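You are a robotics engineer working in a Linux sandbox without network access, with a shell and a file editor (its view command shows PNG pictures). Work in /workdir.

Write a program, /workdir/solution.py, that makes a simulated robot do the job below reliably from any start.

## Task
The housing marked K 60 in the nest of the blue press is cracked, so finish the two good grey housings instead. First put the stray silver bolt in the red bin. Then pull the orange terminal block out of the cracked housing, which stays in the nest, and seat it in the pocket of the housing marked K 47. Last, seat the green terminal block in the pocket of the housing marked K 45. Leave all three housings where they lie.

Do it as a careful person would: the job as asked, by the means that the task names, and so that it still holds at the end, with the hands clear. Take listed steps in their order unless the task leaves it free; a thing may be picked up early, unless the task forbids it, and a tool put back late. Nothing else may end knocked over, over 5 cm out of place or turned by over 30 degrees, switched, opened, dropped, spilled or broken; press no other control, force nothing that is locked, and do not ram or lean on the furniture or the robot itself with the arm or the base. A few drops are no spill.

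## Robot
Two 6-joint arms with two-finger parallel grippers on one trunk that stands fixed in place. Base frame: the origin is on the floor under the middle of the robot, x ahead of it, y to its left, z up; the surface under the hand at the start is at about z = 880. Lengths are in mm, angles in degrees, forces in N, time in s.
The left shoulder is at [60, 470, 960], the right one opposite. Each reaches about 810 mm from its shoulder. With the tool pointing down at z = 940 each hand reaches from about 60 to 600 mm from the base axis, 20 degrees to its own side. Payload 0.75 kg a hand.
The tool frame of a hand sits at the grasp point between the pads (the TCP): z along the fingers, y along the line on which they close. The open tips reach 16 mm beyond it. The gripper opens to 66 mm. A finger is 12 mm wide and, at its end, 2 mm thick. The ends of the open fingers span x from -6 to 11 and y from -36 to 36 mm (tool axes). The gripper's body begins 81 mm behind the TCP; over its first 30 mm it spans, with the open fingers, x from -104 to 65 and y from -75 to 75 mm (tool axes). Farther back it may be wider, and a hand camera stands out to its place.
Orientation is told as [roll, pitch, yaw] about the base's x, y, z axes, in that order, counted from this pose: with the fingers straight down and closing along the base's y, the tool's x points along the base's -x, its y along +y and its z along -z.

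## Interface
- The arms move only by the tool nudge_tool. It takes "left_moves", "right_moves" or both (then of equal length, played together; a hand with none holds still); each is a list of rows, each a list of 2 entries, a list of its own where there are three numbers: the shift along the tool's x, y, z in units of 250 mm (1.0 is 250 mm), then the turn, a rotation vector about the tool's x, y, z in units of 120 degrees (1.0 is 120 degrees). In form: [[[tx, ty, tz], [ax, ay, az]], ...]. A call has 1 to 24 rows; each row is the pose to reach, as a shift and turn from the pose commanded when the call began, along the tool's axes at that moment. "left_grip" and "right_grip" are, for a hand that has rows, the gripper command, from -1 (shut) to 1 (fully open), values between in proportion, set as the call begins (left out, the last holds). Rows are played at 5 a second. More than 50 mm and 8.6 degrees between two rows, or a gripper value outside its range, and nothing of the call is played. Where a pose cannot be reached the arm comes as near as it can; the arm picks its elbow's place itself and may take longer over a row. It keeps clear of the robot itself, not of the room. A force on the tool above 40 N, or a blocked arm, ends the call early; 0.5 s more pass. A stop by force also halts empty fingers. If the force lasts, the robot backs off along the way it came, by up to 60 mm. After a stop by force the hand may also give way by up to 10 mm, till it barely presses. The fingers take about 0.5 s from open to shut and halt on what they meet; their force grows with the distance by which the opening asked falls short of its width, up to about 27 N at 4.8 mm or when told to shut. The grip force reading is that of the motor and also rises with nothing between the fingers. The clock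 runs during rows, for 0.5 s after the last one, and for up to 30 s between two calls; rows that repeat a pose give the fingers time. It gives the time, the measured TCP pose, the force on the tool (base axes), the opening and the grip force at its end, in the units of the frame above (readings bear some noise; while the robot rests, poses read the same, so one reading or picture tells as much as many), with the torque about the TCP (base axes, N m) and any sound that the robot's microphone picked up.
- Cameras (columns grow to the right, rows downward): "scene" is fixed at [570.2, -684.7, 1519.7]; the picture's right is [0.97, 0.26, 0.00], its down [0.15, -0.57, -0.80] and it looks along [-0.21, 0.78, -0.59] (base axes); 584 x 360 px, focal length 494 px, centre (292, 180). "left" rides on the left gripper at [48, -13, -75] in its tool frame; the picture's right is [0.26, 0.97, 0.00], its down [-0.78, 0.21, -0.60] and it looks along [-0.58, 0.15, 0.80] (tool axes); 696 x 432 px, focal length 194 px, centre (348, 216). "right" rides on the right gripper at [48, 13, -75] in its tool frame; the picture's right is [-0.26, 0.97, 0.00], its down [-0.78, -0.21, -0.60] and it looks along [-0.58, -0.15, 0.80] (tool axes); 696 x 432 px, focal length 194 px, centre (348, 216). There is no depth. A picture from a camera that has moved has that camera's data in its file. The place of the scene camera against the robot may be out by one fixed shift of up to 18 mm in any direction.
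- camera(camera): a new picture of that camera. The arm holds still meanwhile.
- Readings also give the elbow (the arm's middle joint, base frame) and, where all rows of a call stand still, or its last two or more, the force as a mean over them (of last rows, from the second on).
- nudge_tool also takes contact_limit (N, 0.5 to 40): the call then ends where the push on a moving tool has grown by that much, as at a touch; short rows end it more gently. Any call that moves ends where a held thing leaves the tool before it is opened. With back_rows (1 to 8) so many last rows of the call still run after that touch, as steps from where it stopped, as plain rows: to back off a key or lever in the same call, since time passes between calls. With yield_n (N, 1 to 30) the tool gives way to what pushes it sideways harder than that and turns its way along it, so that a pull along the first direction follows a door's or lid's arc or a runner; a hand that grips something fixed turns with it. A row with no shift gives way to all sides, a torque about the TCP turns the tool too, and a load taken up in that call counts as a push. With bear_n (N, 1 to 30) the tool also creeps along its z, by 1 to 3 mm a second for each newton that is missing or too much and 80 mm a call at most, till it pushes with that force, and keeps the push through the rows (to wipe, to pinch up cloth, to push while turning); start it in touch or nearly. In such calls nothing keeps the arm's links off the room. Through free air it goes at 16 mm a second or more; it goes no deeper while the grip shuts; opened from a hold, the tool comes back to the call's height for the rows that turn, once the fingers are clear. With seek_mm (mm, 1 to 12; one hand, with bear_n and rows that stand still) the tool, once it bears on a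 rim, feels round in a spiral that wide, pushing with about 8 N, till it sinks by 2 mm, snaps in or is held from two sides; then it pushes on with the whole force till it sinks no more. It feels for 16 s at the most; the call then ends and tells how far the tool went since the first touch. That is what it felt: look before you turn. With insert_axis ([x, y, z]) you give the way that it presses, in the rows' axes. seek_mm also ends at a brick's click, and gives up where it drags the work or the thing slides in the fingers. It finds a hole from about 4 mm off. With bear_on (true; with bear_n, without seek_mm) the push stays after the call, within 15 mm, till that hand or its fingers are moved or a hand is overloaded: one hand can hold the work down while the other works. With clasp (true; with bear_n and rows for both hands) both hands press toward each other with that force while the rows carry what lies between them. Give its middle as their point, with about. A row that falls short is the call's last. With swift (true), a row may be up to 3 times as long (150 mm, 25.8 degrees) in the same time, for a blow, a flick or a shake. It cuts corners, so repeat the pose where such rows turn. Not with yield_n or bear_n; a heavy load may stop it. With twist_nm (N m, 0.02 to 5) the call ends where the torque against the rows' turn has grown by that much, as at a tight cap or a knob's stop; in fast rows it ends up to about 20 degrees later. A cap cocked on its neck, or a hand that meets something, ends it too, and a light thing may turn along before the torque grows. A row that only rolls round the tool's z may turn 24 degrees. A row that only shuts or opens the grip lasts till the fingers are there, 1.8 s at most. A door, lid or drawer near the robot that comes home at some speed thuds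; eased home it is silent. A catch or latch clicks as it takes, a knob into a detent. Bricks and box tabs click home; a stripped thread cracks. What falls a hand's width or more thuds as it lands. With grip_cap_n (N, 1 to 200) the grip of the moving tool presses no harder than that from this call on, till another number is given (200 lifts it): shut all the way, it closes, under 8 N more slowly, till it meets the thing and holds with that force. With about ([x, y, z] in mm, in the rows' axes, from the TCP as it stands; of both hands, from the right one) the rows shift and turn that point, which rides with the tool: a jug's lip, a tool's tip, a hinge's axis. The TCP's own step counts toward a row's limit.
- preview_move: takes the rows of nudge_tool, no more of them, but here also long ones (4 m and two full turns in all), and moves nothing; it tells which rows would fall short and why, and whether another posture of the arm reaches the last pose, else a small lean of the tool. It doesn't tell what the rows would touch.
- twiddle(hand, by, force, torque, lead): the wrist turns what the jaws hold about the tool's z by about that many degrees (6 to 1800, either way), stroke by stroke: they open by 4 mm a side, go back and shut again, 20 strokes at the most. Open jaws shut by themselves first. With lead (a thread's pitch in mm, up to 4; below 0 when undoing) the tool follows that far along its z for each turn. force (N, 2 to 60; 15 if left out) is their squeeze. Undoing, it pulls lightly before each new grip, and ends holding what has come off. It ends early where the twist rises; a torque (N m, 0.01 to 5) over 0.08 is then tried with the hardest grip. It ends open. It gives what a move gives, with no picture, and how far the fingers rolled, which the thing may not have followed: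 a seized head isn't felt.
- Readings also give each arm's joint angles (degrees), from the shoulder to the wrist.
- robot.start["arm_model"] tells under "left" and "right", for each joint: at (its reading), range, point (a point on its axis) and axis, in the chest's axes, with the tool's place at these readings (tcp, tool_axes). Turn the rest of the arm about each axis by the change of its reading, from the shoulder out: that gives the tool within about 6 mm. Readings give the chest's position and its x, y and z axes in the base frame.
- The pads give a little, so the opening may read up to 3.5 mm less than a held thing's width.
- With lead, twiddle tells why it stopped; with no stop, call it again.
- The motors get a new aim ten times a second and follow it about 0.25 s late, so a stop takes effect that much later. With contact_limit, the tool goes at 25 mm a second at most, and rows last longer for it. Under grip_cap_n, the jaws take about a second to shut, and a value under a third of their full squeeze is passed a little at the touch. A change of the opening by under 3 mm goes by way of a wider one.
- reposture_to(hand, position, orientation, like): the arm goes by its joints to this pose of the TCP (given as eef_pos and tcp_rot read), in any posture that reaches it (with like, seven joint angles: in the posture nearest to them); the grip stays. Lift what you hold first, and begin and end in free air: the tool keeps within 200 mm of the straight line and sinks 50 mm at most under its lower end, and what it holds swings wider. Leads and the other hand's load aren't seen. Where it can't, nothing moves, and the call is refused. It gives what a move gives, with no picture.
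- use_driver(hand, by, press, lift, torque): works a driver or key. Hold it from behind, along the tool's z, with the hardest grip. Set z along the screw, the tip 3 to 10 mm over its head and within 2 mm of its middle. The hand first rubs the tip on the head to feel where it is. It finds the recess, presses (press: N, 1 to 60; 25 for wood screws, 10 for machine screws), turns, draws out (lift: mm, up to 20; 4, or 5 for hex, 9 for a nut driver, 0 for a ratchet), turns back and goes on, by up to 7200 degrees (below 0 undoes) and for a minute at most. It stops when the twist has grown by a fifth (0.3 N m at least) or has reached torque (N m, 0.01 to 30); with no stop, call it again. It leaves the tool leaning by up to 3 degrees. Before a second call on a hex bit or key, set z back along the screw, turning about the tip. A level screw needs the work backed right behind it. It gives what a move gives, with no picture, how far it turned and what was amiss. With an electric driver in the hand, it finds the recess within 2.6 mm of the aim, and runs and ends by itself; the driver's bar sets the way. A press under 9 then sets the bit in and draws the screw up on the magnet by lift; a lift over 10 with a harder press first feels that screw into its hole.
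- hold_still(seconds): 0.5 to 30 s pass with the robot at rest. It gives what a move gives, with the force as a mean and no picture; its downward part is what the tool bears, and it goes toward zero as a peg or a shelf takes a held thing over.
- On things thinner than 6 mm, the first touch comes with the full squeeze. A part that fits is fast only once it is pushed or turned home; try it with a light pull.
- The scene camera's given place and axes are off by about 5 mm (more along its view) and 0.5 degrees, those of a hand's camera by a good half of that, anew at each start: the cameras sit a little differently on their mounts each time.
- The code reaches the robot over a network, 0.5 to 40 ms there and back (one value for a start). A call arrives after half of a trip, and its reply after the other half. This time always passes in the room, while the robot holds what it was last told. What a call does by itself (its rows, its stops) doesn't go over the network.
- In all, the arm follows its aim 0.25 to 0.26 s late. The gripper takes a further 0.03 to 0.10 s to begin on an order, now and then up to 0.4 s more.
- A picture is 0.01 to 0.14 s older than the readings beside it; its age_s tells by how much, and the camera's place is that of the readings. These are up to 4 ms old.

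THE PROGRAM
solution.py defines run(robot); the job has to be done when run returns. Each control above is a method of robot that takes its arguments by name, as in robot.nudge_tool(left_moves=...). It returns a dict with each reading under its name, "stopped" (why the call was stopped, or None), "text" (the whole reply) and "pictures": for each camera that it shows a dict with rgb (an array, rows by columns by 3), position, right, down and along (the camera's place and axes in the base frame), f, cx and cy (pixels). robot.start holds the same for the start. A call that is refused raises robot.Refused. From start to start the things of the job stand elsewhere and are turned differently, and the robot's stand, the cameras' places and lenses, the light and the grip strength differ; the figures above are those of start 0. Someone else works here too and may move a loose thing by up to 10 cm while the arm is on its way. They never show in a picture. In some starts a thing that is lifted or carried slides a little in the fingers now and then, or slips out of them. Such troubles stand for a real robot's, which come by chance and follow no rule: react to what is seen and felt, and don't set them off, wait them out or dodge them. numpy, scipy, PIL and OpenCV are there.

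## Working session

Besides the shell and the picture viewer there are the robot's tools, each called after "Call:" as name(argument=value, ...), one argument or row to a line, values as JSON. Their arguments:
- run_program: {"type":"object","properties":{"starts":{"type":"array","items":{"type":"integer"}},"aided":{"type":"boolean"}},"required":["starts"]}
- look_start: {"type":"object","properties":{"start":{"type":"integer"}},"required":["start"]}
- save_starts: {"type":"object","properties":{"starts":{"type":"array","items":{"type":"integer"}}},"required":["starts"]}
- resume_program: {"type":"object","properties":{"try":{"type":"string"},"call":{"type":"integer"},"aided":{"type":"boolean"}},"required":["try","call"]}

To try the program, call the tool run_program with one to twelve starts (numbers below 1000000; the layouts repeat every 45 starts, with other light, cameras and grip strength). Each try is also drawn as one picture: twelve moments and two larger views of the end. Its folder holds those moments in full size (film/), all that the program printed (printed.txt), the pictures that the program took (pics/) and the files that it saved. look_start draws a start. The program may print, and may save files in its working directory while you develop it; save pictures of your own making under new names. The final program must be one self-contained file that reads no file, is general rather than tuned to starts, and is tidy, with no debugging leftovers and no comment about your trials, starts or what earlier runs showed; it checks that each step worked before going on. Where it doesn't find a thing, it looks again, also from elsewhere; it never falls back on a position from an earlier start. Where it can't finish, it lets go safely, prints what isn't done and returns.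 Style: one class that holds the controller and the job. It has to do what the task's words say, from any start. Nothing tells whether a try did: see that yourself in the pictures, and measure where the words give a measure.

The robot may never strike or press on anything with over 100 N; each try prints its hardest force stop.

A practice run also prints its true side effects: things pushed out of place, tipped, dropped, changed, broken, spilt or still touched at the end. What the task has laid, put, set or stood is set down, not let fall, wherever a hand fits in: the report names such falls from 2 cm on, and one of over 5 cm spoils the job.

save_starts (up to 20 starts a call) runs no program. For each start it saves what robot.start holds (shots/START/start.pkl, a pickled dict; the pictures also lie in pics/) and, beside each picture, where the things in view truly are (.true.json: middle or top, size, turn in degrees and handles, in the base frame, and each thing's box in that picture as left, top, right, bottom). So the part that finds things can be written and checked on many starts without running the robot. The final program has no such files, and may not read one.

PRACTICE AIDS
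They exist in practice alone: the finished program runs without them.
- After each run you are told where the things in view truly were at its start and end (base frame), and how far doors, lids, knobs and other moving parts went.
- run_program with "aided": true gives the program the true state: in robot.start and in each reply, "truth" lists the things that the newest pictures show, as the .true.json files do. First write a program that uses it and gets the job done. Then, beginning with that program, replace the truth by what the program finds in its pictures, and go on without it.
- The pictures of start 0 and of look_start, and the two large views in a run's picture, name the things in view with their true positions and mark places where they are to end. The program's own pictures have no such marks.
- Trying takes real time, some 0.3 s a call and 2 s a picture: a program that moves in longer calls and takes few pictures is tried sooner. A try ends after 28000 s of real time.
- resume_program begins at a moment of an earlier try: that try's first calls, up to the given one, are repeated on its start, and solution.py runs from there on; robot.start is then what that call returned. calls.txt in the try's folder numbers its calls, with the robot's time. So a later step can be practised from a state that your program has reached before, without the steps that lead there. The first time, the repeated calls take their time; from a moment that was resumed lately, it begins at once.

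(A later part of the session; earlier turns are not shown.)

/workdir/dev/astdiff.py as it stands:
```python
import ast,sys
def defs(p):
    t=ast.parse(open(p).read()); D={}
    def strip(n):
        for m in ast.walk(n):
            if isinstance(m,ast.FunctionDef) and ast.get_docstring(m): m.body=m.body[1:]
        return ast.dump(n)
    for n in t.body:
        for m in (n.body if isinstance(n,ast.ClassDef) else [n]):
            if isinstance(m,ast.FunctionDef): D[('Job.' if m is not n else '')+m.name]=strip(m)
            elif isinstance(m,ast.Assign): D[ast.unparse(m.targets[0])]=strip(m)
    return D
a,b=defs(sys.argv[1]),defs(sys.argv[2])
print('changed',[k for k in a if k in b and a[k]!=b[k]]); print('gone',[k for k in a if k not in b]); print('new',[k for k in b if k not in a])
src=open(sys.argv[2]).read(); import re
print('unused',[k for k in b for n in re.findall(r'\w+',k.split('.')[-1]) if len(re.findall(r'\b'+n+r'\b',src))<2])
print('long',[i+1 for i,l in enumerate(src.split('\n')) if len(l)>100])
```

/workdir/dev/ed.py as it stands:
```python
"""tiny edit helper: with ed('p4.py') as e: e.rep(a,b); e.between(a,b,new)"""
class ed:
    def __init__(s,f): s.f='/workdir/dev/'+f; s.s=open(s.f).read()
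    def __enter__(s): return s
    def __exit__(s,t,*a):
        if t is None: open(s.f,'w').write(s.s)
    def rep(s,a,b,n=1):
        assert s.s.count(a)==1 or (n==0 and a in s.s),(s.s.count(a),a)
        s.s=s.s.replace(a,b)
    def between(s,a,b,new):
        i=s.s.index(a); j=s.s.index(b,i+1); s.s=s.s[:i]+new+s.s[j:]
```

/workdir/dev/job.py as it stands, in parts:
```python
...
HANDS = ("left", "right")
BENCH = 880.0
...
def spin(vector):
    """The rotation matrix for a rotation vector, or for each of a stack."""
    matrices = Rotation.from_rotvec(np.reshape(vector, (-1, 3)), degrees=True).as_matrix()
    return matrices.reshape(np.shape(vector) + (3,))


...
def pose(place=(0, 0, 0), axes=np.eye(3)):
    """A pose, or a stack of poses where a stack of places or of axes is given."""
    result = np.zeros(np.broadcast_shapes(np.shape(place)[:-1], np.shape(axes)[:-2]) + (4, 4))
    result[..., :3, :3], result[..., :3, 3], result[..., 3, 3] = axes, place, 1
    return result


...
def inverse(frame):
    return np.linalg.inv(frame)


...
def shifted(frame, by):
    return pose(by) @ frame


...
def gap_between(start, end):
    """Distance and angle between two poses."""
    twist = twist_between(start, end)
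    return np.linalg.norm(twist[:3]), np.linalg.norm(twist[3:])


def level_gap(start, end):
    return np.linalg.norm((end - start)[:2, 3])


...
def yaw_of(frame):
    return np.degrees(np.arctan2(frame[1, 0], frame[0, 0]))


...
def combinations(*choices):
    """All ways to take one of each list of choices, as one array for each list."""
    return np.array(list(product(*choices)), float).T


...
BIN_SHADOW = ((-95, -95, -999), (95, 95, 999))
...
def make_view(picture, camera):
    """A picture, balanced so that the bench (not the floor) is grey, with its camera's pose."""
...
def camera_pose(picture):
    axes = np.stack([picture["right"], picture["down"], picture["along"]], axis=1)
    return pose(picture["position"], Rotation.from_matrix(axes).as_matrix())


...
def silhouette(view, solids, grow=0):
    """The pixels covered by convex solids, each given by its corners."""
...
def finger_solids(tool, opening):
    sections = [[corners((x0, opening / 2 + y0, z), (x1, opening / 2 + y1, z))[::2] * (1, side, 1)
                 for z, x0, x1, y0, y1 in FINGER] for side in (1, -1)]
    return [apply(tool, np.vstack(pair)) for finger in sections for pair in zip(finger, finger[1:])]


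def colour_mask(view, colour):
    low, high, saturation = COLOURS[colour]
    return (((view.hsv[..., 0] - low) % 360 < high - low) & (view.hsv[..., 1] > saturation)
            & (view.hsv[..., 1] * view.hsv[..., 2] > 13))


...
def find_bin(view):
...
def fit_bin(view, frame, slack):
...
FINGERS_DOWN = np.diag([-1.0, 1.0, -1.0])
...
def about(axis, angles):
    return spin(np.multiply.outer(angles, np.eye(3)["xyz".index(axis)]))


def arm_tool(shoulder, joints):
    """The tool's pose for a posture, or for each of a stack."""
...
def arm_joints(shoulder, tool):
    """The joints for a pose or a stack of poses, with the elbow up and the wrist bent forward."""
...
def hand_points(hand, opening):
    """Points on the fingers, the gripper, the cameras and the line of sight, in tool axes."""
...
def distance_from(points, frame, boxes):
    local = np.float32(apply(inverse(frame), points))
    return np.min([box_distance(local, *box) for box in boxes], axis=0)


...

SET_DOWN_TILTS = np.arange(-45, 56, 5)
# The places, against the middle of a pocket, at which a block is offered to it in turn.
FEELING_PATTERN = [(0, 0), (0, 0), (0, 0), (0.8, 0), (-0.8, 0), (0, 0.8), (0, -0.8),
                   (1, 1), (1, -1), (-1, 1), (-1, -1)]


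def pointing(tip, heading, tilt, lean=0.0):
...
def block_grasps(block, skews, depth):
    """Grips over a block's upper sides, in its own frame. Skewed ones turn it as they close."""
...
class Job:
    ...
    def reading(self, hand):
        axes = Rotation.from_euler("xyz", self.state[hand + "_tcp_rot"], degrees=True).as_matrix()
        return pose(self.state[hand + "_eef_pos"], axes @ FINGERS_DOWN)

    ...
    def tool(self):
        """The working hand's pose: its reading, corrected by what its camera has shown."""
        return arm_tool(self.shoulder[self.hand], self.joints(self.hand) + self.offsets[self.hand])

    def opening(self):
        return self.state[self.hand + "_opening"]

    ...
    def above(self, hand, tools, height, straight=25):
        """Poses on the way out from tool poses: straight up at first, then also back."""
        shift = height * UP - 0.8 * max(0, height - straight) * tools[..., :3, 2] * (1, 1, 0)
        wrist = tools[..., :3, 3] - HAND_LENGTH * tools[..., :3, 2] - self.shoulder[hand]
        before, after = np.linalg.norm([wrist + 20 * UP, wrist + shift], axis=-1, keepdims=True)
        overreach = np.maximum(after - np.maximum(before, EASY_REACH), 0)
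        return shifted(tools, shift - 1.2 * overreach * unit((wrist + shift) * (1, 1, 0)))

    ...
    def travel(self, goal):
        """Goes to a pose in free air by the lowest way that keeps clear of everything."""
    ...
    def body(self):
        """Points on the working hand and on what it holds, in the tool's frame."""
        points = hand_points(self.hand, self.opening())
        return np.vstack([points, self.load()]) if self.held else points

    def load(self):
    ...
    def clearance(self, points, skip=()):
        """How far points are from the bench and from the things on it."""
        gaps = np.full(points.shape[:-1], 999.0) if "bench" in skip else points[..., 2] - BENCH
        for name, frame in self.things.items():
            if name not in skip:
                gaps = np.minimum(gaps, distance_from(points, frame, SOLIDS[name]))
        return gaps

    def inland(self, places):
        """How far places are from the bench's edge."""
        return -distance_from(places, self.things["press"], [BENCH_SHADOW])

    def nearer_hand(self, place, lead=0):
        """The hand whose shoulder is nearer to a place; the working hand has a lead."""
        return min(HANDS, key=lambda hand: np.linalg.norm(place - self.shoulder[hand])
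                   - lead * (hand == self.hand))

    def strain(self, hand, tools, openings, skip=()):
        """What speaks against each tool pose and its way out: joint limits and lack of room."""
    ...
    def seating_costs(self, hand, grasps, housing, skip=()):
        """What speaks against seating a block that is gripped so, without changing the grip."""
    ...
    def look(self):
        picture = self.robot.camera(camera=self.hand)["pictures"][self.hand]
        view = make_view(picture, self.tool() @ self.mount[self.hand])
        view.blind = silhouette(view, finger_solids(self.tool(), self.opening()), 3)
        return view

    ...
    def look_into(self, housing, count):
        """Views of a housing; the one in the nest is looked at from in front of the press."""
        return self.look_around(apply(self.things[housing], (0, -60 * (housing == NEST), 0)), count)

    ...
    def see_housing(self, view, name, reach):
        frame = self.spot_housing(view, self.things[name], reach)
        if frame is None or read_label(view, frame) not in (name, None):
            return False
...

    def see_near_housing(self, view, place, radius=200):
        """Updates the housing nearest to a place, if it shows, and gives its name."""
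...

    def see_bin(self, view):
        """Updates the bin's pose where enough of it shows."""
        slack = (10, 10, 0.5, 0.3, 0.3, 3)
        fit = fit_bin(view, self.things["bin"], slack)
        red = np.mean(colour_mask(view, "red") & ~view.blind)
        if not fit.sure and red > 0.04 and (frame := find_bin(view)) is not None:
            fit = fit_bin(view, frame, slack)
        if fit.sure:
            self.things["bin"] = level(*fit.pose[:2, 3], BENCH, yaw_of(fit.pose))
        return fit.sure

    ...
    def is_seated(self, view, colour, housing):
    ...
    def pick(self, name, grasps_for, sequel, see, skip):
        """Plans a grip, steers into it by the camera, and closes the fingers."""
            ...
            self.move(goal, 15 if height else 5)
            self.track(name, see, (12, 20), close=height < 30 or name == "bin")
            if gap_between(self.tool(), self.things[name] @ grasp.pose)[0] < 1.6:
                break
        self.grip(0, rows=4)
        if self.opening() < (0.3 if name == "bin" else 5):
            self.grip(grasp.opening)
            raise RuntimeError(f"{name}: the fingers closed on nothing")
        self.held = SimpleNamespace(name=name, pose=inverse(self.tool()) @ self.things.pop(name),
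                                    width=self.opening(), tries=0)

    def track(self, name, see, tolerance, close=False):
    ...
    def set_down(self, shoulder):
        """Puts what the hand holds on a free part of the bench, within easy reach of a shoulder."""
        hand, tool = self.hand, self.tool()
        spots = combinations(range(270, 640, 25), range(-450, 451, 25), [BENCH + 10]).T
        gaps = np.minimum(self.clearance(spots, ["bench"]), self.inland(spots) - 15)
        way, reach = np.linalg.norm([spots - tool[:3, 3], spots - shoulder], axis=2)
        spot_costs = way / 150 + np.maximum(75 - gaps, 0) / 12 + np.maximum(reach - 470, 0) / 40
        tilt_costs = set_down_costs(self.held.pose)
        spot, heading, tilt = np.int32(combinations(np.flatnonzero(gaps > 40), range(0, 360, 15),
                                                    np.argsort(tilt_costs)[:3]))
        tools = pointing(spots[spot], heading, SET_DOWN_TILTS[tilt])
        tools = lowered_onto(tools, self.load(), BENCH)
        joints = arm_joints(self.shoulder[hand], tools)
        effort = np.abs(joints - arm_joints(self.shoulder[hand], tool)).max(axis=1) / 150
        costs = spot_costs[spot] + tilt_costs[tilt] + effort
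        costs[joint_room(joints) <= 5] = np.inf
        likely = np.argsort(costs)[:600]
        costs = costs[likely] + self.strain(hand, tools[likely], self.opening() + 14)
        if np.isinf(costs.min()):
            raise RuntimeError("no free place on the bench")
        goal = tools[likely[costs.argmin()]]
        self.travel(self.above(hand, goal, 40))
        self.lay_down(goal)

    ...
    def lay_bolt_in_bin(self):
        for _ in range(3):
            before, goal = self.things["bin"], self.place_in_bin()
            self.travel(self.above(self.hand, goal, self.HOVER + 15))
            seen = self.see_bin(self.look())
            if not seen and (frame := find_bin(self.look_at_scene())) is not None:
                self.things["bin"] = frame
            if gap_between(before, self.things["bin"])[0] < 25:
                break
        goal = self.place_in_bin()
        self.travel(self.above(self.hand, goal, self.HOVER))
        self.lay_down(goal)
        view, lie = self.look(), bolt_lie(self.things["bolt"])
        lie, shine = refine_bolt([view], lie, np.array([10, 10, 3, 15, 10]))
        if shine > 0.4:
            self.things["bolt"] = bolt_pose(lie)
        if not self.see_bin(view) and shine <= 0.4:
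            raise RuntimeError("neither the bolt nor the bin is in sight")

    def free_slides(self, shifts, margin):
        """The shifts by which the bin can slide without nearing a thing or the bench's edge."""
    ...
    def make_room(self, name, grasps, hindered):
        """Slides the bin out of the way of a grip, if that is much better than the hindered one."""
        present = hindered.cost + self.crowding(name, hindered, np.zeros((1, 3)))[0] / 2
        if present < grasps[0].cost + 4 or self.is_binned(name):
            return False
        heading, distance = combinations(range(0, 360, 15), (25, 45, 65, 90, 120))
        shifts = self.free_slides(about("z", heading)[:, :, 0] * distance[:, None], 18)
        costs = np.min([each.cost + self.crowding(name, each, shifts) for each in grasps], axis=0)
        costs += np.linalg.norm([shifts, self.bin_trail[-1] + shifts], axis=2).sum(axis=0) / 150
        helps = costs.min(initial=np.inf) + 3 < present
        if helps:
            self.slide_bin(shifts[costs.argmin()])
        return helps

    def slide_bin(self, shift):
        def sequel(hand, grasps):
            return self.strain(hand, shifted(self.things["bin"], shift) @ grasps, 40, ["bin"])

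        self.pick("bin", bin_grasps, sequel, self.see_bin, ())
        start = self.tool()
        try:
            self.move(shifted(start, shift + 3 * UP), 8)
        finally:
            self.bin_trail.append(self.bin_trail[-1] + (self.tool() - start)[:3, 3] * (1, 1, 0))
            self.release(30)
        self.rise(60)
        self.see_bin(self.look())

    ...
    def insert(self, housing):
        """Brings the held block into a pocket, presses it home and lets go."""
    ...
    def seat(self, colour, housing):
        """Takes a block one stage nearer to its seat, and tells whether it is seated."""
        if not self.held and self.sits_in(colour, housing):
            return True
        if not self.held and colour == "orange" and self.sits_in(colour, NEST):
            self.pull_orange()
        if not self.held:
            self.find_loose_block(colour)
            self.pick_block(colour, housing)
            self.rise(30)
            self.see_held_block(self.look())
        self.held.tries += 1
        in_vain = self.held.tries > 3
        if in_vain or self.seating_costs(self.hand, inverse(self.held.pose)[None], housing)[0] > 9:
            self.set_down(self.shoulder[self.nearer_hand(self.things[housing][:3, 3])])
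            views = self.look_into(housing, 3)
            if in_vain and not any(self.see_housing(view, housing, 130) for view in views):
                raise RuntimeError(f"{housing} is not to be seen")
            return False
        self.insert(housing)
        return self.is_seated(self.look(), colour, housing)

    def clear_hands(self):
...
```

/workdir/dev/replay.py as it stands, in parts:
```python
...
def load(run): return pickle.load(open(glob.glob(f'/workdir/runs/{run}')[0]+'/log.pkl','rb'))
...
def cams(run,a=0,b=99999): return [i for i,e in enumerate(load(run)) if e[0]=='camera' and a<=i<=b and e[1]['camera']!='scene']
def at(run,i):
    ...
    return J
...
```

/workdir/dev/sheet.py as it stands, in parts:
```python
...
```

View /workdir/view/a.png

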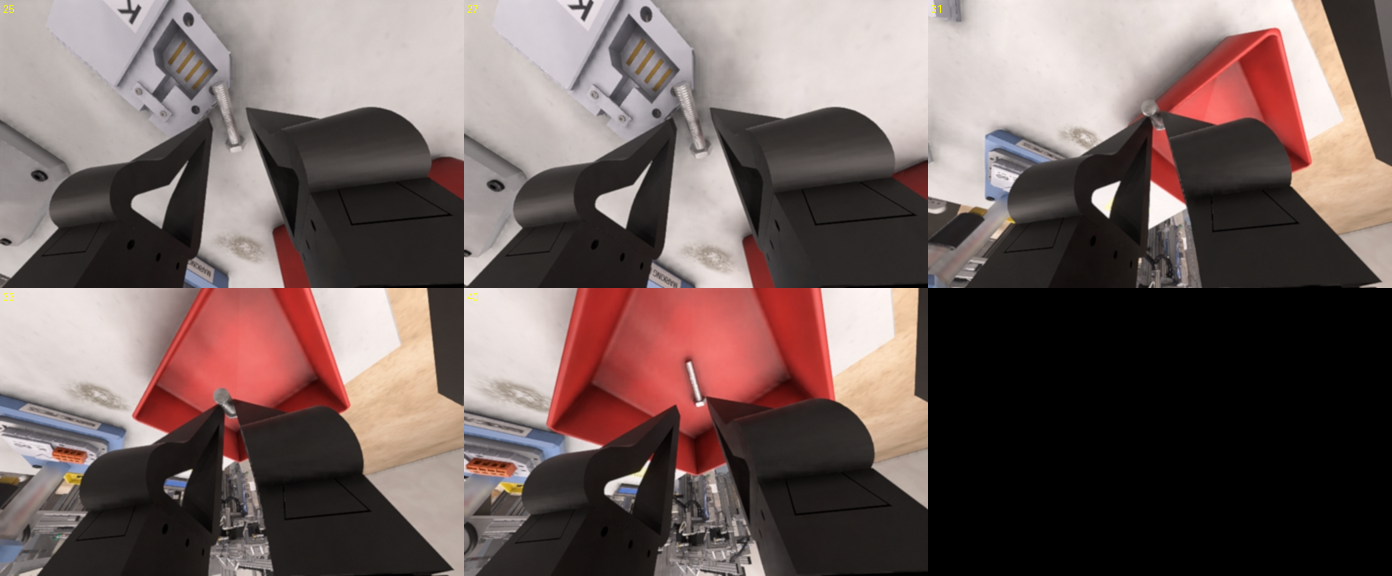

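```bash
cd /workdir/dev; cat same.py; cat > t61.py <<'E'
from replay import *
L=load('036_start175')
J=at('036_start175',27); A=J.aim['right']; print('bin est',J.things['bin'][:3,3],yaw_of(J.things['bin']), J.offsets)
for i in range(28,35):
    n,a,o=L[i]
    if n!='nudge_tool': print('bin est',at('036_start175',i).things['bin'][:3,3]); continue
    R=[A@pose(np.array(m[0])*250,spin(np.array(m[1])*120)) for m in a['right_moves']]
    print(i,[r[:3,3].round().astype(int).tolist() for r in R]); A=R[-1]
    print([ (x['name'],x['centre'],x.get('tilt'),x.get('size')) for x in o['truth'] if x['name'] in('bolt','red reject bin')])
print(L[30][2]['text'][:600])
E
python t61.py
```

```text
"""same.py RUN... : replay whole logs through job.py and compare the calls"""
import sys,pickle,numpy as np,cv2,job,time
class Diff(BaseException): pass
def unpack(o):
    for p in o.get('pictures',{}).values():
        if p['rgb'].ndim<3: p['rgb']=cv2.imdecode(p['rgb'],1)
    return o
class Fake:
    class Refused(Exception): pass
    def __init__(s,L): s.L=L; s.i=0; s.start=unpack(L[0][2]); s.worst=0
    def __getattr__(s,n):
        def f(**kw):
            s.i+=1; m,k,o=s.L[s.i]
            if m!=n or k.keys()!=kw.keys(): raise Diff(s.i,m,n)
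            for a in k:
                if isinstance(k[a],str): continue
                if np.shape(k[a])!=np.shape(kw[a]): raise Diff(s.i,'shape')
                s.worst=max(s.worst,np.abs(np.subtract(k[a],kw[a])).max()*250)
                if s.worst>1: raise Diff(s.i,s.worst)
            return unpack(o)
        return f
for r in sys.argv[1:]:
    F=Fake(pickle.load(open(f'/workdir/runs/{r}/log.pkl','rb'))); t=time.time()
    try: job.run(F); print(r,'same',F.i,len(F.L)-1,'worst %.2g'%F.worst,'%.0fs'%(time.time()-t))
    except Diff as d: print(r,'DIFF',d)
bin est [472.17 -72.45 880.  ] 82.33982858144674 {'left': array([-0.  ,  0.13, -0.47,  2.65, -3.01,  0.02]), 'right': array([-0.01,  0.32, -0.5 , -3.73, -1.74, -1.66])}
28 [[474, -310, 913], [474, -310, 913], [474, -310, 913], [474, -310, 913]]
[('bolt', [474.0, -310.0, 899.0], 64, [58.0, 20.0, 17.0]), ('red reject bin', [451.0, -65.0, 920.0], 0, [190.0, 190.0, 80.0])]
29 [[477, -308, 932], [477, -308, 945], [476, -307, 959], [477, -305, 972], [478, -303, 970], [480, -301, 984], [481, -298, 998], [483, -296, 1012], [483, -296, 1012]]
[('bolt', [482.0, -298.0, 981.0], 84, [58.0, 20.0, 17.0]), ('red reject bin', [451.0, -65.0, 920.0], 0, [190.0, 190.0, 80.0])]
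30 [[485, -294, 1011], [482, -268, 1012], [478, -241, 1014], [472, -214, 1015], [464, -188, 1017], [455, -161, 1018], [444, -135, 1020], [431, -110, 1021], [431, -110, 1021]]
[('bolt', [431.0, -108.0, 988.0], 77, [58.0, 20.0, 17.0]), ('red reject bin', [439.0, -1.0, 920.0], 0, [190.0, 190.0, 80.0])]
bin est [472.17 -72.45 880.  ]
32 [[429, -115, 1036], [426, -89, 1038], [422, -64, 1041], [416, -38, 1044], [416, -38, 1044]]
[('bolt', [420.0, -24.0, 993.0], 72, [58.0, 20.0, 17.0]), ('red reject bin', [440.0, 15.0, 920.0], 0, [190.0, 190.0, 80.0])]
bin est [457.34 -10.45 880.  ]
34 [[417, -35, 1026], [419, -28, 1023], [421, -22, 1019], [423, -15, 1015], [423, -15, 1015]]
[('bolt', [424.0, -5.0, 980.0], 72, [58.0, 20.0, 17.0]), ('red reject bin', [440.0, 15.0, 920.0], 0, [190.0, 190.0, 80.0])]
time_s: 55.6
left_eef_pos: [295.8, 463.5, 1129.7]
left_tcp_rot: [-2.6, 2.6, -0.5]
left_contact_force: [2.3, -0.1, 0.4]
left_moment: [0.0, 0.0, -0.03]
left_opening: 66.2
left_finger_force: 0.1
left_joint angles: [-0.6, -20.1, 0.0, 97.3, 2.7, 105.6, -0.4]
left_elbow: [13.8, 468.7, 1262.2]
right_eef_pos: [430.6, -113.2, 1013.0]
right_tcp_rot: [4.0, 1.5, 51.2]
right_contact_force: [-18.3, -19.1, -7.0]
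right_moment: [-0.35, 0.29, 0.07]
right_opening: 8.2
right_finger_force: 32.6
right_joint angles: [42.5, 36.2, 0.0, 45.2, 3.8, 100.8, -8.1]
right_elbow: [225.0, -317.9, 1168.5]
right joints allow a t
```

```bash
cd /workdir/dev; cat > t62.py <<'E'
from replay import *
import os
for run in sorted(os.listdir('../runs')):
    if run<'024' or not os.path.exists(f'../runs/{run}/log.pkl'): continue
    L=load(run); out=[]
    for i,(n,a,o) in enumerate(L):
        if n!='nudge_tool' or 'truth' not in o: continue
        h='right' if 'right_moves' in a else 'left'
        B=[x for x in o['truth'] if x['name']=='bolt']
        if B and 5<o[h+'_opening']<16 and np.linalg.norm(np.array(B[0]['centre'])-o[h+'_eef_pos'])<60: out.append('%d:%d/%d'%(B[0]['centre'][2],B[0]['centre'][2]-o[h+'_eef_pos'][2],B[0].get('tilt',-1)))
    if out: print(run[:3],run[9:],*out[:5])
E
python t62.py | paste - -
```

```text
024 13 899:-8/64 993:-8/64 1003:-9/65 987:-9/65 920:-8/65	024 14 899:-8/68 994:-7/68 1006:-8/67 990:-9/67 922:-8/67
024 20 899:-8/64 994:-7/64 1005:-8/64 1007:-8/64 992:-8/64	024 22 899:-4/66 994:-4/66 1009:-3/66 994:-3/66 926:-3/66
024 24 899:-12/69 997:-11/69 1007:-10/68 996:-10/68 921:-10/68	024 25 899:-6/64 992:-6/64 1009:-6/67 995:-6/67 923:-7/67
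024 27 899:-4/65 993:-4/65 1010:-11/61 1007:-11/61 994:-10/61	024 29 899:-5/66 993:-5/66 1012:-6/68 997:-6/67 928:-6/68
025 45 888:-12/58 983:-11/57 1028:-20/80 1011:-20/80 937:-20/80	025 49 899:-6/64 989:-6/64 1009:-15/59 993:-15/60 924:-16/59
025 53 900:-4/64 889:-10/0 982:-11/5 1002:-11/4 986:-11/5	025 57 898:-8/62 990:-8/63 1010:-9/75 996:-9/75 928:-9/74
025 58 900:-7/65 994:-7/65 1004:-8/63 990:-7/63 919:-8/63	025 66 903:-15/42 998:-15/42 1012:-10/32 996:-11/32 925:-11/32
025 68 899:-8/62 994:-8/62 1005:-8/72 990:-8/71 922:-8/71	025 69 899:-6/65 993:-6/65 1009:-5/65 995:-5/65 923:-6/65
027 100 899:-12/64 992:-11/64 1006:-11/64 990:-11/64 920:-11/64	027 101 899:-6/66 992:-6/66 999:-10/63 1000:-10/63 929:-10/63
027 105 899:-3/63 994:-2/62 1012:-6/71 994:-7/71 928:-7/71	027 108 899:-3/67 992:-3/67 892:-12/60 983:-13/60 1023:-15/54
027 91 899:-5/65 994:-5/65 1008:-8/68 990:-9/68 922:-8/68	027 93 900:-4/65 992:-4/65 1012:-4/67 998:-4/67 928:-5/67
027 94 899:-5/67 993:-5/67 1006:-11/64 987:-11/64 921:-11/64	027 95 899:-4/64 992:-4/64 1012:-3/65 996:-4/65 927:-3/65
027 96 889:-10/0 982:-11/0 1015:-16/19 997:-15/18 931:-15/19	027 97 899:-2/69 993:-1/69 1015:-1/69 1000:-2/69 929:-1/69
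027 99 899:-5/65 992:-5/65 1011:-6/62 996:-6/62 929:-6/62	028 103 900:-1/67 994:-2/67 1013:-1/69 997:-1/69 929:-1/69
028 104 899:-8/66 994:-8/66 1007:-7/66 990:-8/66 918:-8/66	028 106 899:-5/65 992:-5/65 1008:-5/65 997:-5/65 926:-5/65
028 107 899:-7/65 996:-7/65 1005:-7/65 989:-7/67 920:-8/67	028 109 899:-8/65 992:-8/65 1009:-10/62 995:-10/62 923:-11/62
028 110 899:-10/65 993:-10/65 1003:-11/63 987:-11/63 915:-11/63	028 111 903:-18/40 997:-17/40 1007:-8/24 992:-7/24 923:-7/24
028 112 899:-7/67 994:-6/68 1004:-8/66 989:-8/65 922:-8/65	028 115 899:-8/65 902:-16/120 995:-16/121 1000:-10/124 985:-11/124
028 116 901:-4/45 996:-4/45 1015:-4/45 996:-3/44 929:-3/44	028 117 899:-6/66 994:-7/66 1009:-11/62 993:-11/62 923:-11/62
028 118 899:-6/64 996:-5/64 1000:-8/68 1006:-8/68 1006:-8/68	029 138 899:-7/65 994:-7/65 1008:-7/64 994:-6/64 922:-7/64
029 140 899:-6/64 992:-6/64 1010:-6/65 995:-6/65 924:-7/65	029 144 899:-7/65 992:-6/65 1009:-7/62 994:-7/62 925:-7/62
029 145 899:-2/65 889:-10/1 983:-10/1 1005:-9/1 987:-9/1	029 154 899:-3/65 992:-4/65 1008:-10/63 994:-8/63 923:-8/63
029 157 899:-5/64 993:-4/64 1021:-2/63 1022:-2/71	029 160 899:-6/65 886:-14/119 980:-16/119 1002:-16/107 985:-15/107
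030 183 899:-7/64 994:-7/65 1007:-7/64 992:-7/64 921:-7/64	030 197 899:-6/64 995:-5/64 928:-6/67 908:-9/55 1000:-9/43
030 199 899:-8/65 994:-8/65 937:-7/65 909:-11/119 1004:-12/119	031 182 899:-9/65 993:-10/65 1005:-10/62 1008:-9/65 991:-10/65
031 185 899:-6/65 994:-6/65 1006:-5/66 989:-5/66 919:-6/66	031 189 899:-5/64 982:-15/76 998:-14/73 984:-15/73 915:-15/73
031 192 899:-5/62 992:-5/62 1008:-7/72 994:-6/72 922:-7/72	031 196 898:-5/63 994:-5/63 1009:-6/61 993:-6/61 925:-6/61
034 225 888:-12/58 983:-12/58 1021:-21/83 1011:-21/82 942:-20/79	034 227 899:-2/66 991:-2/66 1010:-1/66 995:-1/65 925:-1/66
034 229 899:-5/64 993:-6/65 1010:-13/60 995:-14/60 926:-13/60	034 231 889:-11/2 984:-11/2 1007:-9/2 989:-9/3 921:-10/2
034 233 900:-3/68 989:-3/68 1012:-4/58 997:-3/57 930:-4/57	034 237 898:-11/62 992:-10/62 1007:-12/68 993:-12/68 923:-12/68
034 238 899:-4/66 994:-3/66 1012:-4/67 996:-3/67 927:-3/67	034 243 899:-5/66 889:-8/3 983:-8/3 1014:-7/36 999:-7/36
034 246 904:-16/48 998:-16/48 1012:-11/39 991:-12/39 926:-12/42	034 248 899:-6/60 993:-6/60 1011:-6/71 1010:-7/71 998:-6/71
034 251 901:-5/49 995:-6/49 1005:-9/43 989:-9/43 920:-9/43	034 254 899:-6/66 993:-6/66 1010:-6/66 997:-5/67 926:-6/67
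036 130 900:-7/70 994:-7/70 1010:-9/70 999:-9/70 928:-9/69	036 175 899:-9/64 981:-22/84 988:-25/77 993:-23/72 980:-23/72
036 220 899:-8/64 994:-8/64 1008:-10/65 994:-9/65 922:-10/65	036 265 899:-9/64 993:-9/64 1009:-10/64 992:-10/64 923:-11/66
036 35 899:-6/64 994:-6/64 1013:-11/60 999:-11/60 929:-11/60	036 85 899:-10/67 995:-9/67 1010:-11/67 995:-11/67 927:-11/67
```

```bash
cd /workdir/dev; ./tr 036_start175 134 160 'move\|see_block' | cut -c1-150;  cat > t63.py <<'E'
from replay import *
J=at('036_start175',cams('036_start175',137)[0])
for k,f in J.things.items(): print(k,f[:3,3].round(),round(yaw_of(f)))
G=block_grasps(J.things['green'],(0,10,-10,22,-22),9)
for skip in (['green'],['green','bin']):
  for h in HANDS:
    s=J.seating_costs(h,G.poses,'K 45',skip); p=G.costs+J.strain(h,J.things['green']@G.poses,G.openings,skip)
    print(skip,h,'seat',s.min().round(2),(s<4).sum(),'pick',p.min().round(2),'both',(s+p).min().round(2))
spots = combinations(range(270, 640, 25), range(-450, 451, 25), [BENCH + 10]).T
gaps = np.minimum(J.clearance(spots, ["bench","green"]), J.inland(spots) - 15)
reach=np.linalg.norm(spots-J.shoulder['left'],axis=1)
print(np.c_[spots[:,:2],gaps,reach][(gaps>30)&(reach<680)].round().astype(int).tolist())
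E
python t63.py
```

```text
134 travel <590 117 1010.4 y150 t150> err [ 0.6 -0.5 0.3] q [-34 51 33 0 69 -3]
136 TRUE terminal block [604 92 893 -61 0]
136 find_block -> {pose=<623 99 889.9 y-59 t1> share=0.73 count=84 marks=20.03 cover=0.93 score=1.99 sure=True}
136 > pick green (green) t=184
136 ranked_grasps ('green',) {hand=left pose=<-7 0 21.6 y180 t145> opening=40.60 cost=4.61}
136 ranked_grasps ('green', 'bin') {hand=left pose=<-8 0 21.3 y180 t140> opening=40.60 cost=4.43}
137 travel <607 127 992.4 y121 t145> err [-0.1 -2.3 4.3] q [-27 54 32 -23 68 38]
138 ranked_grasps ('green',) {hand=left pose=<-7 0 21.6 y180 t145> opening=40.60 cost=4.25}
138 ranked_grasps ('green', 'bin') {hand=left pose=<-7 0 21.6 y180 t145> opening=40.60 cost=4.22}
150 see_held_block True [ 6.2 -0. 20. 0.4 -144.9 0. ] [0.58 62 9]
150 > set_down [ 60.1 470. 960.2] t=198
151 travel <613 112 952.9 y120 t145> err [-0.1 -1.2 1.5] q [-28 57 34 -23 62 40]
151 > lay_down <617 106 912.9 y120 t145> t=199
154 > release 14 t=204
156 > seat green K 45 t=207
156 > find_loose_block green t=207
157 travel <592 116 1010.4 y150 t150> err [ 0.4 -1.2 1.5] q [-34 52 31 0 70 -3]
159 find_block -> {pose=<624 98 889.9 y-59 t1> share=0.73 count=84 marks=17.27 cover=0.92 score=1.93 sure=True}
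159 > pick green (green) t=211
159 ranked_grasps ('green',) {hand=left pose=<-8 0 21.3 y180 t140> opening=40.60 cost=4.67}
159 ranked_grasps ('green', 'bin') {hand=left pose=<-8 0 21.3 y180 t140> opening=40.60 cost=4.43}
160 travel <606 130 992.0 y121 t140> err [ 1.2 -0.9 0.7] q [-26 49 44 -28 58 43]
press [ 721. -195.  930.] -92
K 60 [ 721. -195.  930.] -92
bin [458.  16. 880.] -8
K 45 [478. 156. 901.] 176
K 47 [ 480. -370.  900.] -91
orange [ 481. -369.  902.] -91
green [623.  99. 891.] -59
['green'] left seat 0.0 162 pick 0.74 both inf
['green'] right seat inf 0 pick inf both inf
['green', 'bin'] left seat 0.0 243 pick 0.52 both 7.21
['green', 'bin'] right seat inf 0 pick inf both inf
[[345, -125, 35, 663], [345, -100, 34, 641], [370, -125, 57, 675], [370, -100, 32, 653], [595, 75, 33, 669], [595, 100, 30, 654], [595, 125, 33, 640], [620, 100, 55, 675], [620, 125, 32, 661]]
```

```bash
cd /workdir/dev; ./tr 036_start35 12 34 'move\|ranked' | cut -c1-150; cat > t64.py <<'E'
from replay import *
import json
from PIL import Image
J=at('036_start35',cams('036_start35',15)[0]); print(J.things['bin'][:3,3])
for n in (20,24,27,30,32,36,39,41):
    f='/workdir/runs/035_start35/pics/%03d_right'%n
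    j=json.load(open(f+'.json')); j['rgb']=np.array(Image.open(f+'.png').convert('RGB'))
    st=J.robot.start; keep=J.state; J.state=st
    M0=inverse(J.reading('right'))@camera_pose(st['pictures']['right']); J.state=keep
    T=arm_tool(J.shoulder['right'],arm_joints(J.shoulder['right'],camera_pose(j)@inverse(M0))+J.offsets['right'])
    v=make_view(j,T@J.mount['right']); v.blind=silhouette(v,finger_solids(T,66),3)
    f0=fit_bin(v,J.things['bin'],(10,10,.5,.3,.3,3)); fb=find_bin(v); f1=fb is not None and fit_bin(v,fb,(10,10,.5,.3,.3,3))
    s=J.see_bin(v)
    d=lambda f:f and '%s %.2f %d %.2f'%(f.pose[:2,3].round(),f.share,f.count,f.cover)
    print(n,s,J.things['bin'][:2,3].round(),'red %.3f'%np.mean(colour_mask(v,'red')&~v.blind),d(f0),'|',d(f1))
E
python t64.py
```

```text
 12 travel <420 -210 1011.0 y-150 t180> err [-2.9 -0.1 -0.8] q [36 28 65 1 86 6]
 14 travel <416 -209 1011.0 y-60 t180> err [ 0.2 -0.6 -0.5] q [ 36 28 66 1 85 -84]
 17 travel <419 -214 1011.0 y120 t180> err [ 0.5 -2.5 0.1] q [35 27 67 1 85 95]
 18 find_bolt -> ([ 421.5 -161.5 897. 58.8 -12.8],0.93)
 18 > pick bolt (bolt) t=39
 18 > slide_bin [-11.6 43.5 0. ] t=39
 18 > pick bin () t=39
 19 travel <291 -70 1036.0 y111 t180> err [2.5 0.3 0.7] q [ 60 32 54 1 93 129]
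 20 TRUE red reject bin [432 45 920 20 0]
 20 XX pick bin: not where it was
 20 > bin_bolt t=43
 20 > find_stray_bolt t=43
 21 travel <424 -159 1011.0 y-135 t180> err [ 1. -0.6 0.5] q [40 36 54 1 90 -5]
 23 travel <424 -164 1011.0 y135 t180> err [ 0.9 0.4 -0.6] q [40 35 55 0 89 85]
 26 travel <419 -159 1011.0 y-45 t180> err [-1.5 1.2 -0.2] q [ 41 35 56 1 89 -94]
 27 find_bolt -> ([ 420.1 -162.4 899.3 61.2 -9.8],0.81)
 27 > pick bolt (bolt) t=59
 28 travel <424 -155 986.4 y-119 t180> err [-0.3 0.3 -0.3] q [ 41 36 57 0 86 -21]
 29 see_bolt True <421 -162 899.2 y60 t11> [0.79 207 88]
 32 see_bolt True <421 -161 899.2 y59 t11> [0.74 191 81]
 34 see_bolt True <421 -161 899.1 y59 t12> [0.77 187 76]
[375.25 -33.64 880.  ]
20 True [375. -33.] red 0.053 [375. -33.] 0.44 59 0.85 | [374. -32.] 0.57 77 0.85
24 False [375. -33.] red 0.002 [378. -34.] 0.86 19 0.27 | False
27 True [433.  46.] red 0.131 [374. -48.] 0.10 7 0.49 | [433.  46.] 0.86 48 0.98
30 True [428.  48.] red 0.016 [428.  48.] 0.75 65 0.73 | False
32 False [428.  48.] red 0.010 [428.  46.] 0.95 35 0.44 | False
36 True [429.  48.] red 0.031 [429.  48.] 0.71 82 0.87 | [428.  48.] 0.75 87 0.87
39 True [427.  49.] red 0.020 [427.  49.] 0.77 64 0.76 | [427.  49.] 0.80 67 0.76
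41 True [430.  47.] red 0.098 [430.  47.] 0.71 107 0.90 | [429.  47.] 0.73 109 0.90
```

```bash
cd /workdir/dev; cat > t65.py <<'E'
from replay import *
import json
from PIL import Image
rng=np.random.default_rng(0)
for rep in range(10):
  J=at('036_start35',cams('036_start35',15)[0]); J.offsets['right']=J.offsets['right']+rng.normal(size=6)*0.3; out=[]
  for n in (17,20,24,27,30,32,36,39,41,44,46,50,53):
    f='/workdir/runs/035_start35/pics/%03d_right'%n
    j=json.load(open(f+'.json')); j['rgb']=np.array(Image.open(f+'.png').convert('RGB'))
    st=J.robot.start; keep=J.state; J.state=st
    M0=inverse(J.reading('right'))@camera_pose(st['pictures']['right']); 
    R=camera_pose(j)@inverse(M0)
    J.state={**keep,'right_eef_pos':R[:3,3],'right_tcp_rot':Rotation.from_matrix(R[:3,:3]@FINGERS_DOWN).as_euler('xyz',degrees=True)}
    v=make_view(j,J.tool()@J.mount['right']); v.blind=silhouette(v,finger_solids(J.tool(),66),3)
    if n not in(27,41): J.see_near_housing(v,np.array([420,-160,900]))
    s=J.see_bin(v); out.append('%d%s%d,%d'%(n,'+' if s else '-',*J.things['bin'][:2,3]))
  print(*out)
E
OMP_NUM_THREADS=1 python t65.py
```

```text
17+374,-33 20+376,-34 24-376,-34 27+431,45 30+429,49 32-429,49 36+429,49 39+427,49 41+428,47 44+429,48 46-429,48 50+428,49 53+425,48
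17+373,-32 20+375,-29 24-375,-29 27+431,48 30+428,50 32-428,50 36+428,51 39+427,52 41+427,48 44+429,49 46-429,49 50+428,51 53+422,49
17+382,-36 20+384,-37 24-384,-37 27+440,42 30+437,45 32-437,45 36+438,45 39+436,45 41+436,42 44+438,43 46-438,43 50+437,44 53+433,43
17+372,-31 20+375,-32 24-375,-32 27+451,-7 30-451,-7 32-451,-7 36-451,-7 39-451,-7 41+427,49 44+427,49 46-427,49 50+426,50 53+424,49
17+374,-32 20+376,-31 24-376,-31 27+432,47 30+429,50 32-429,50 36+429,51 39+428,51 41+428,48 44+430,49 46-430,49 50+428,50 53+424,48
17+376,-34 20+378,-34 24-378,-34 27+434,44 30+432,47 32-432,47 36+432,48 39+431,48 41+431,45 44+432,46 46-432,46 50+431,47 53+429,46
17+376,-32 20+378,-33 24-378,-33 27+433,45 30+431,48 32-431,48 36+431,48 39+428,48 41+430,46 44+430,47 46-430,47 50+429,48 53+427,47
17+371,-33 20+374,-29 24-374,-29 27+428,46 30+427,50 32-427,50 36+427,51 39+426,51 41+425,48 44+427,50 46-427,50 50+427,51 53+421,49
17+370,-34 20+374,-30 24-374,-30 27+428,47 30+426,50 32-426,50 36+426,51 39+425,51 41+425,48 44+427,50 46-427,50 50+426,52 53+420,49
17+376,-35 20+378,-35 24-378,-35 27+434,45 30+431,47 32-431,47 36+431,47 39+430,47 41+432,45 44+432,45 46-432,45 50+431,46 53+429,46
```

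```bash
cd /workdir/dev; cat > t66.py <<'E'
"""bin fits from right and displaced priors"""
from replay import *
import os,sys
from multiprocessing import Pool
cv2.setNumThreads(1)
def work(run):
    rng=np.random.default_rng(1); R=[]; L=load(run)
    for i in cams(run,9)[::2]:
        J=at(run,i)
        if 'bin' not in J.things or J.held and J.held.name!='bolt': continue
        T=[x for x in L[i][2]['truth'] if x['name']=='red reject bin']
        if not T or np.linalg.norm(J.things['bin'][:2,3]-T[0]['centre'][:2])>28: continue
        v=J.look(); red=np.mean(colour_mask(v,'red')&~v.blind)
        if red<0.004: continue
        B=J.things['bin']; a=rng.uniform(0,6.3); P=shifted(B,np.r_[np.cos(a),np.sin(a),0]*rng.uniform(40,100)); s=(10,10,.5,.3,.3,3)
        fb=find_bin(v); F=[fit_bin(v,B,s),fit_bin(v,P,s),fb is not None and fit_bin(v,fb,s)]
        R.append((run,i,red,[(level_gap(f.pose,B),f.share,f.count,f.cover,f.sure) if f else (999,0,0,0,0) for f in F]))
    return R
runs=[r for r in sorted(os.listdir('../runs')) if r[:3] in('027','028','034','036')]
pickle.dump(sum(Pool(2).map(work,runs,1),[]),open('/tmp/bins','wb'))
E
time OMP_NUM_THREADS=1 python t66.py; cat > t67.py <<'E'
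import pickle,numpy as np
R=pickle.load(open('/tmp/bins','rb')); red=np.array([r[2] for r in R]); F=np.array([r[3] for r in R],float); print(len(R))
def ev(name,pick):
    o=[]
    for k in (0,1):
        f,ok=pick(F[:,k],F[:,2]); o+=['right',(ok&(f[:,0]<22)).sum(),'WRONG',(ok&(f[:,0]>=22)).sum(),'|']
    print(name,*o)
def mk(thr,better,sure=lambda f:f[:,4]>0,sure2=None):
    def p(a,b):
        sa,sb=sure(a),(sure2 or sure)(b)
        use=(red>thr)&sb&(~sa|better&(b[:,3]+b[:,1]>a[:,3]+a[:,1]+0.1))
        return np.where(use[:,None],b,a),sa|use
    return p
for thr in (0.04,0.025,0.015,0.008):
    ev(thr,mk(thr,False)); ev('  better',mk(thr,True))
for c in (1.25,1.35,1.45):
  for m in (0.6,0.7):
    s=lambda f:(f[:,2]>=15)&(f[:,3]>np.maximum(m,c-f[:,1])); ev((c,m),mk(0.015,True,s)); ev('   2nd only',mk(0.015,True,sure2=s))
np.set_printoptions(suppress=True,precision=2,linewidth=200)
for k in range(3):
    w=(F[:,k,4]>0)&(F[:,k,0]>=22); print(k); print(np.c_[red,F[:,k,:4]][w][:25])
E
python t67.py
```

```text
723
0.04 right 621 WRONG 5 | right 338 WRONG 45 |
  better right 618 WRONG 8 | right 350 WRONG 33 |
0.025 right 621 WRONG 5 | right 364 WRONG 48 |
  better right 618 WRONG 8 | right 377 WRONG 35 |
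0.015 right 621 WRONG 5 | right 382 WRONG 48 |
  better right 618 WRONG 8 | right 395 WRONG 35 |
0.008 right 621 WRONG 5 | right 383 WRONG 48 |
  better right 618 WRONG 8 | right 396 WRONG 35 |
(1.25, 0.6) right 618 WRONG 8 | right 395 WRONG 35 |
   2nd only right 618 WRONG 8 | right 395 WRONG 35 |
(1.25, 0.7) right 612 WRONG 8 | right 394 WRONG 32 |
   2nd only right 618 WRONG 8 | right 395 WRONG 35 |
(1.35, 0.6) right 609 WRONG 8 | right 389 WRONG 31 |
   2nd only right 618 WRONG 8 | right 390 WRONG 35 |
(1.35, 0.7) right 603 WRONG 8 | right 388 WRONG 29 |
   2nd only right 618 WRONG 8 | right 390 WRONG 35 |
(1.45, 0.6) right 584 WRONG 8 | right 374 WRONG 28 |
   2nd only right 616 WRONG 8 | right 375 WRONG 35 |
(1.45, 0.7) right 578 WRONG 8 | right 373 WRONG 28 |
   2nd only right 616 WRONG 8 | right 375 WRONG 35 |
0
[[ 0.01 24.68  0.69 74.    0.94]
 [ 0.02 27.43  0.97 37.    0.85]
 [ 0.03 24.96  0.68 61.    0.84]
 [ 0.03 30.61  0.69 56.    0.83]]
1
[[ 0.01 29.6   0.7  75.    0.95]
 [ 0.11 39.2   0.65 17.    0.86]
 [ 0.06 81.13  0.4  17.    0.88]
 [ 0.25 46.74  0.74 20.    0.96]
 [ 0.09 57.54  0.93 25.    0.98]
 [ 0.1  27.25  0.64 44.    0.75]
 [ 0.03 46.22  0.75 18.    0.67]
 [ 0.09 63.74  0.62 24.    0.95]
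 [ 0.01 24.88  0.46 30.    0.86]
 [ 0.1  92.75  0.61 17.    0.99]
 [ 0.31 28.79  0.71 52.    0.96]
 [ 0.24 56.53  0.75 18.    0.95]
 [ 0.04 52.81  0.83 25.    0.77]
 [ 0.02 45.86  0.83 15.    0.81]
 [ 0.03 43.39  1.   21.    0.98]
 [ 0.04 29.92  0.5  52.    0.87]
 [ 0.26 40.7   0.96 27.    0.98]
 [ 0.04 70.96  0.57 16.    0.72]
 [ 0.34 88.38  0.56 22.    0.73]
 [ 0.27 33.72  0.54 30.    0.89]
 [ 0.21 45.66  0.82 23.    0.95]
 [ 0.1  31.66  0.62 32.    0.88]
 [ 0.08 72.26  0.95 21.    0.9 ]
 [ 0.03 84.34  0.71 15.    0.68]
 [ 0.07 27.92  0.58 31.    0.93]]
2
[[ 0.01 26.52  0.68 73.    0.94]
 [ 0.06 66.8   0.94 16.    0.99]
 [ 0.06 47.99  1.   15.    0.99]
 [ 0.1  23.13  0.97 30.    0.99]
 [ 0.08 49.12  0.79 26.    0.96]
 [ 0.1  51.39  0.84 31.    0.96]
 [ 0.03 24.7   0.65 57.    0.84]
 [ 0.03 54.75  1.   24.    0.99]
 [ 0.1  41.76  0.82 18.    0.99]
 [ 0.1  23.58  0.87 20.    0.99]
 [ 0.25 42.73  0.72 23.    0.95]
 [ 0.1  71.94  0.91 20.    0.99]
 [ 0.2  69.81  0.67 32.    0.94]
 [ 0.03 30.74  0.69 56.    0.83]
 [ 0.08 39.76  0.66 19.    0.97]
 [ 0.08 40.44  0.55 16.    0.97]
 [ 0.12 39.27  0.82 18.    0.97]]
real	0m32.966s
user	1m3.597s
sys	0m0.663s
```

```bash
cd /workdir/dev; PYTHONPATH=. python - <<'E'
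from ed import ed
with ed('p4.py') as e:
    e.rep("red > 0.04 and","red > 0.015 and")
    e.rep('''        points = hand_points(self.hand, self.opening())
        return np.vstack([points, self.load()]) if self.held else points
''','''        parts = [hand_points(self.hand, self.opening())]
        if self.held:
            parts.append(self.load())
            if self.held.name == "bolt":
                parts.append(DANGLING_BOLT)
        return np.vstack(parts)
''')
    e.rep("self.travel(self.above(self.hand, goal, self.HOVER + 15))","self.travel(self.above(self.hand, goal, self.HOVER + 35))")
    e.rep('''        spot_costs = way / 150 + np.maximum(75 - gaps, 0) / 12 + np.maximum(reach - 470, 0) / 40
''','''        spot_costs = (way / 150 + np.maximum(75 - gaps, 0) / 12
                      + np.interp(reach, (470, 590, 800), (0, 3, 18)))
''')
    e.rep('''        heading, distance = combinations(range(0, 360, 15), (25, 45, 65, 90, 120))
        shifts = self.free_slides(about("z", heading)[:, :, 0] * distance[:, None], 18)
''','''        shifts = self.free_slides(BIN_SHIFTS, 18)
''')
    e.rep('''    def slide_bin(self, shift):
''','''    def make_room_around(self, name):
        """Slides the bin farther from a thing, if that frees the bench around it."""
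        shifts = np.vstack([np.zeros(3), self.free_slides(BIN_SHIFTS, 18)])
        gaps = distance_from(self.things[name][:3, 3] - shifts, self.things["bin"], [BIN_SHADOW])
        merits = np.minimum(gaps, 170) - np.linalg.norm(shifts, axis=1) / 3
        if merits.max() > merits[0] + 10:
            self.slide_bin(shifts[merits.argmax()])

    def slide_bin(self, shift):
''')
    e.rep('''        self.held = SimpleNamespace(name=name, pose=inverse(self.tool()) @ self.things.pop(name),
                                    width=self.opening(), tries=0)
''','''        origin = self.things.pop(name)
        self.held = SimpleNamespace(name=name, origin=origin, pose=inverse(self.tool()) @ origin,
                                    width=self.opening(), tries=0)
''')
    e.rep('''            self.set_down(self.shoulder[self.nearer_hand(self.things[housing][:3, 3])])
            views = self.look_into(housing, 3)
            if in_vain and not any(self.see_housing(view, housing, 130) for view in views):
                raise RuntimeError(f"{housing} is not to be seen")
            return False
        self.insert(housing)
        return self.is_seated(self.look(), colour, housing)
''','''            self.prepare_new_grip(housing, in_vain)
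            return False
        self.insert(housing)
        return self.is_seated(self.look(), colour, housing)

    def prepare_new_grip(self, housing, look_again):
        """Sets the block down for a better grip; where that changes nothing, room is lacking."""
        held = self.held
        self.set_down(self.shoulder[self.nearer_hand(self.things[housing][:3, 3])])
        if np.all(np.less(gap_between(held.origin, self.things[held.name]), (60, 35))):
            self.make_room_around(housing)
        views = self.look_into(housing, 3)
        if look_again and not any(self.see_housing(view, housing, 130) for view in views):
            raise RuntimeError(f"{housing} is not to be seen")
''')
with ed('p3.py') as e:
    e.rep('''SET_DOWN_TILTS = np.arange(-45, 56, 5)
''','''SET_DOWN_TILTS = np.arange(-45, 56, 5)
BIN_SHIFTS = np.array([about("z", heading)[:, 0] * distance
                       for heading in range(0, 360, 15) for distance in (25, 45, 65, 90, 120)])
# How far a bolt may hang out of the fingers, in tool axes, if it swivels between them.
DANGLING_BOLT = np.array([(-20.0, 0.0, 44.0), (3.0, 0.0, 50.0), (26.0, 0.0, 44.0)])
''')
E
sh build.sh; python astdiff.py job_v7.py job.py; sed -n 68,100p tracer.py; sed -n 100,110p ../runs/036_start175/calls.txt
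```

```text
changed ['Job.body', 'Job.see_bin', 'Job.pick', 'Job.set_down', 'Job.lay_bolt_in_bin', 'Job.make_room', 'Job.seat']
gone []
new ['BIN_SHIFTS', 'DANGLING_BOLT', 'Job.make_room_around', 'Job.prepare_new_grip']
unused ['Job.__init__']
long []
def run(robot):
    global R,out
    out=open('trace.txt','w'); R=Log(robot); t0=time.process_time()
    import faults; faults.install(say)
    if robot.start.get('time_s',1)>0:
        import replay
        run,i,*done=open('/workdir/dev/resume.txt').read().split(); J=R.job=replay.at(run,int(i)); R.start=J.robot.start; R.log=[('start',{},R.start),('state',{},J.state)]; J.robot=R; J.setbacks=(RuntimeError,ValueError,cv2.error,R.Refused); np.set_printoptions(precision=1)
        if not hasattr(J,'aim_known'): J.aim_known=dict.fromkeys(HANDS,False)
        for n in done: setattr(Job,n,lambda s:True) if n!='orange' else setattr(Job,'seat',(lambda f:lambda s,c,h:c=='orange' or f(s,c,h))(Job.seat))
    else: J=R.job=Job(R)
    try: J.run()
    except Exception: traceback.print_exc(file=out); raise
    finally:
        say('cpu %.0f'%(time.process_time()-t0),getattr(J,'note','')); 
        for n,kw,o in R.log[1:]:
            pack(o)
        pickle.dump(R.log,open('log.pkl','wb'))
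100 136.1 s nudge_tool
101 136.1 s camera
102 136.8 s nudge_tool
103 138.2 s nudge_tool
104 139.7 s nudge_tool
105 141.2 s nudge_tool
106 141.2 s camera
107 145.2 s nudge_tool
108 150.1 s nudge_tool
109 150.1 s camera
110 154.6 s nudge_tool
```

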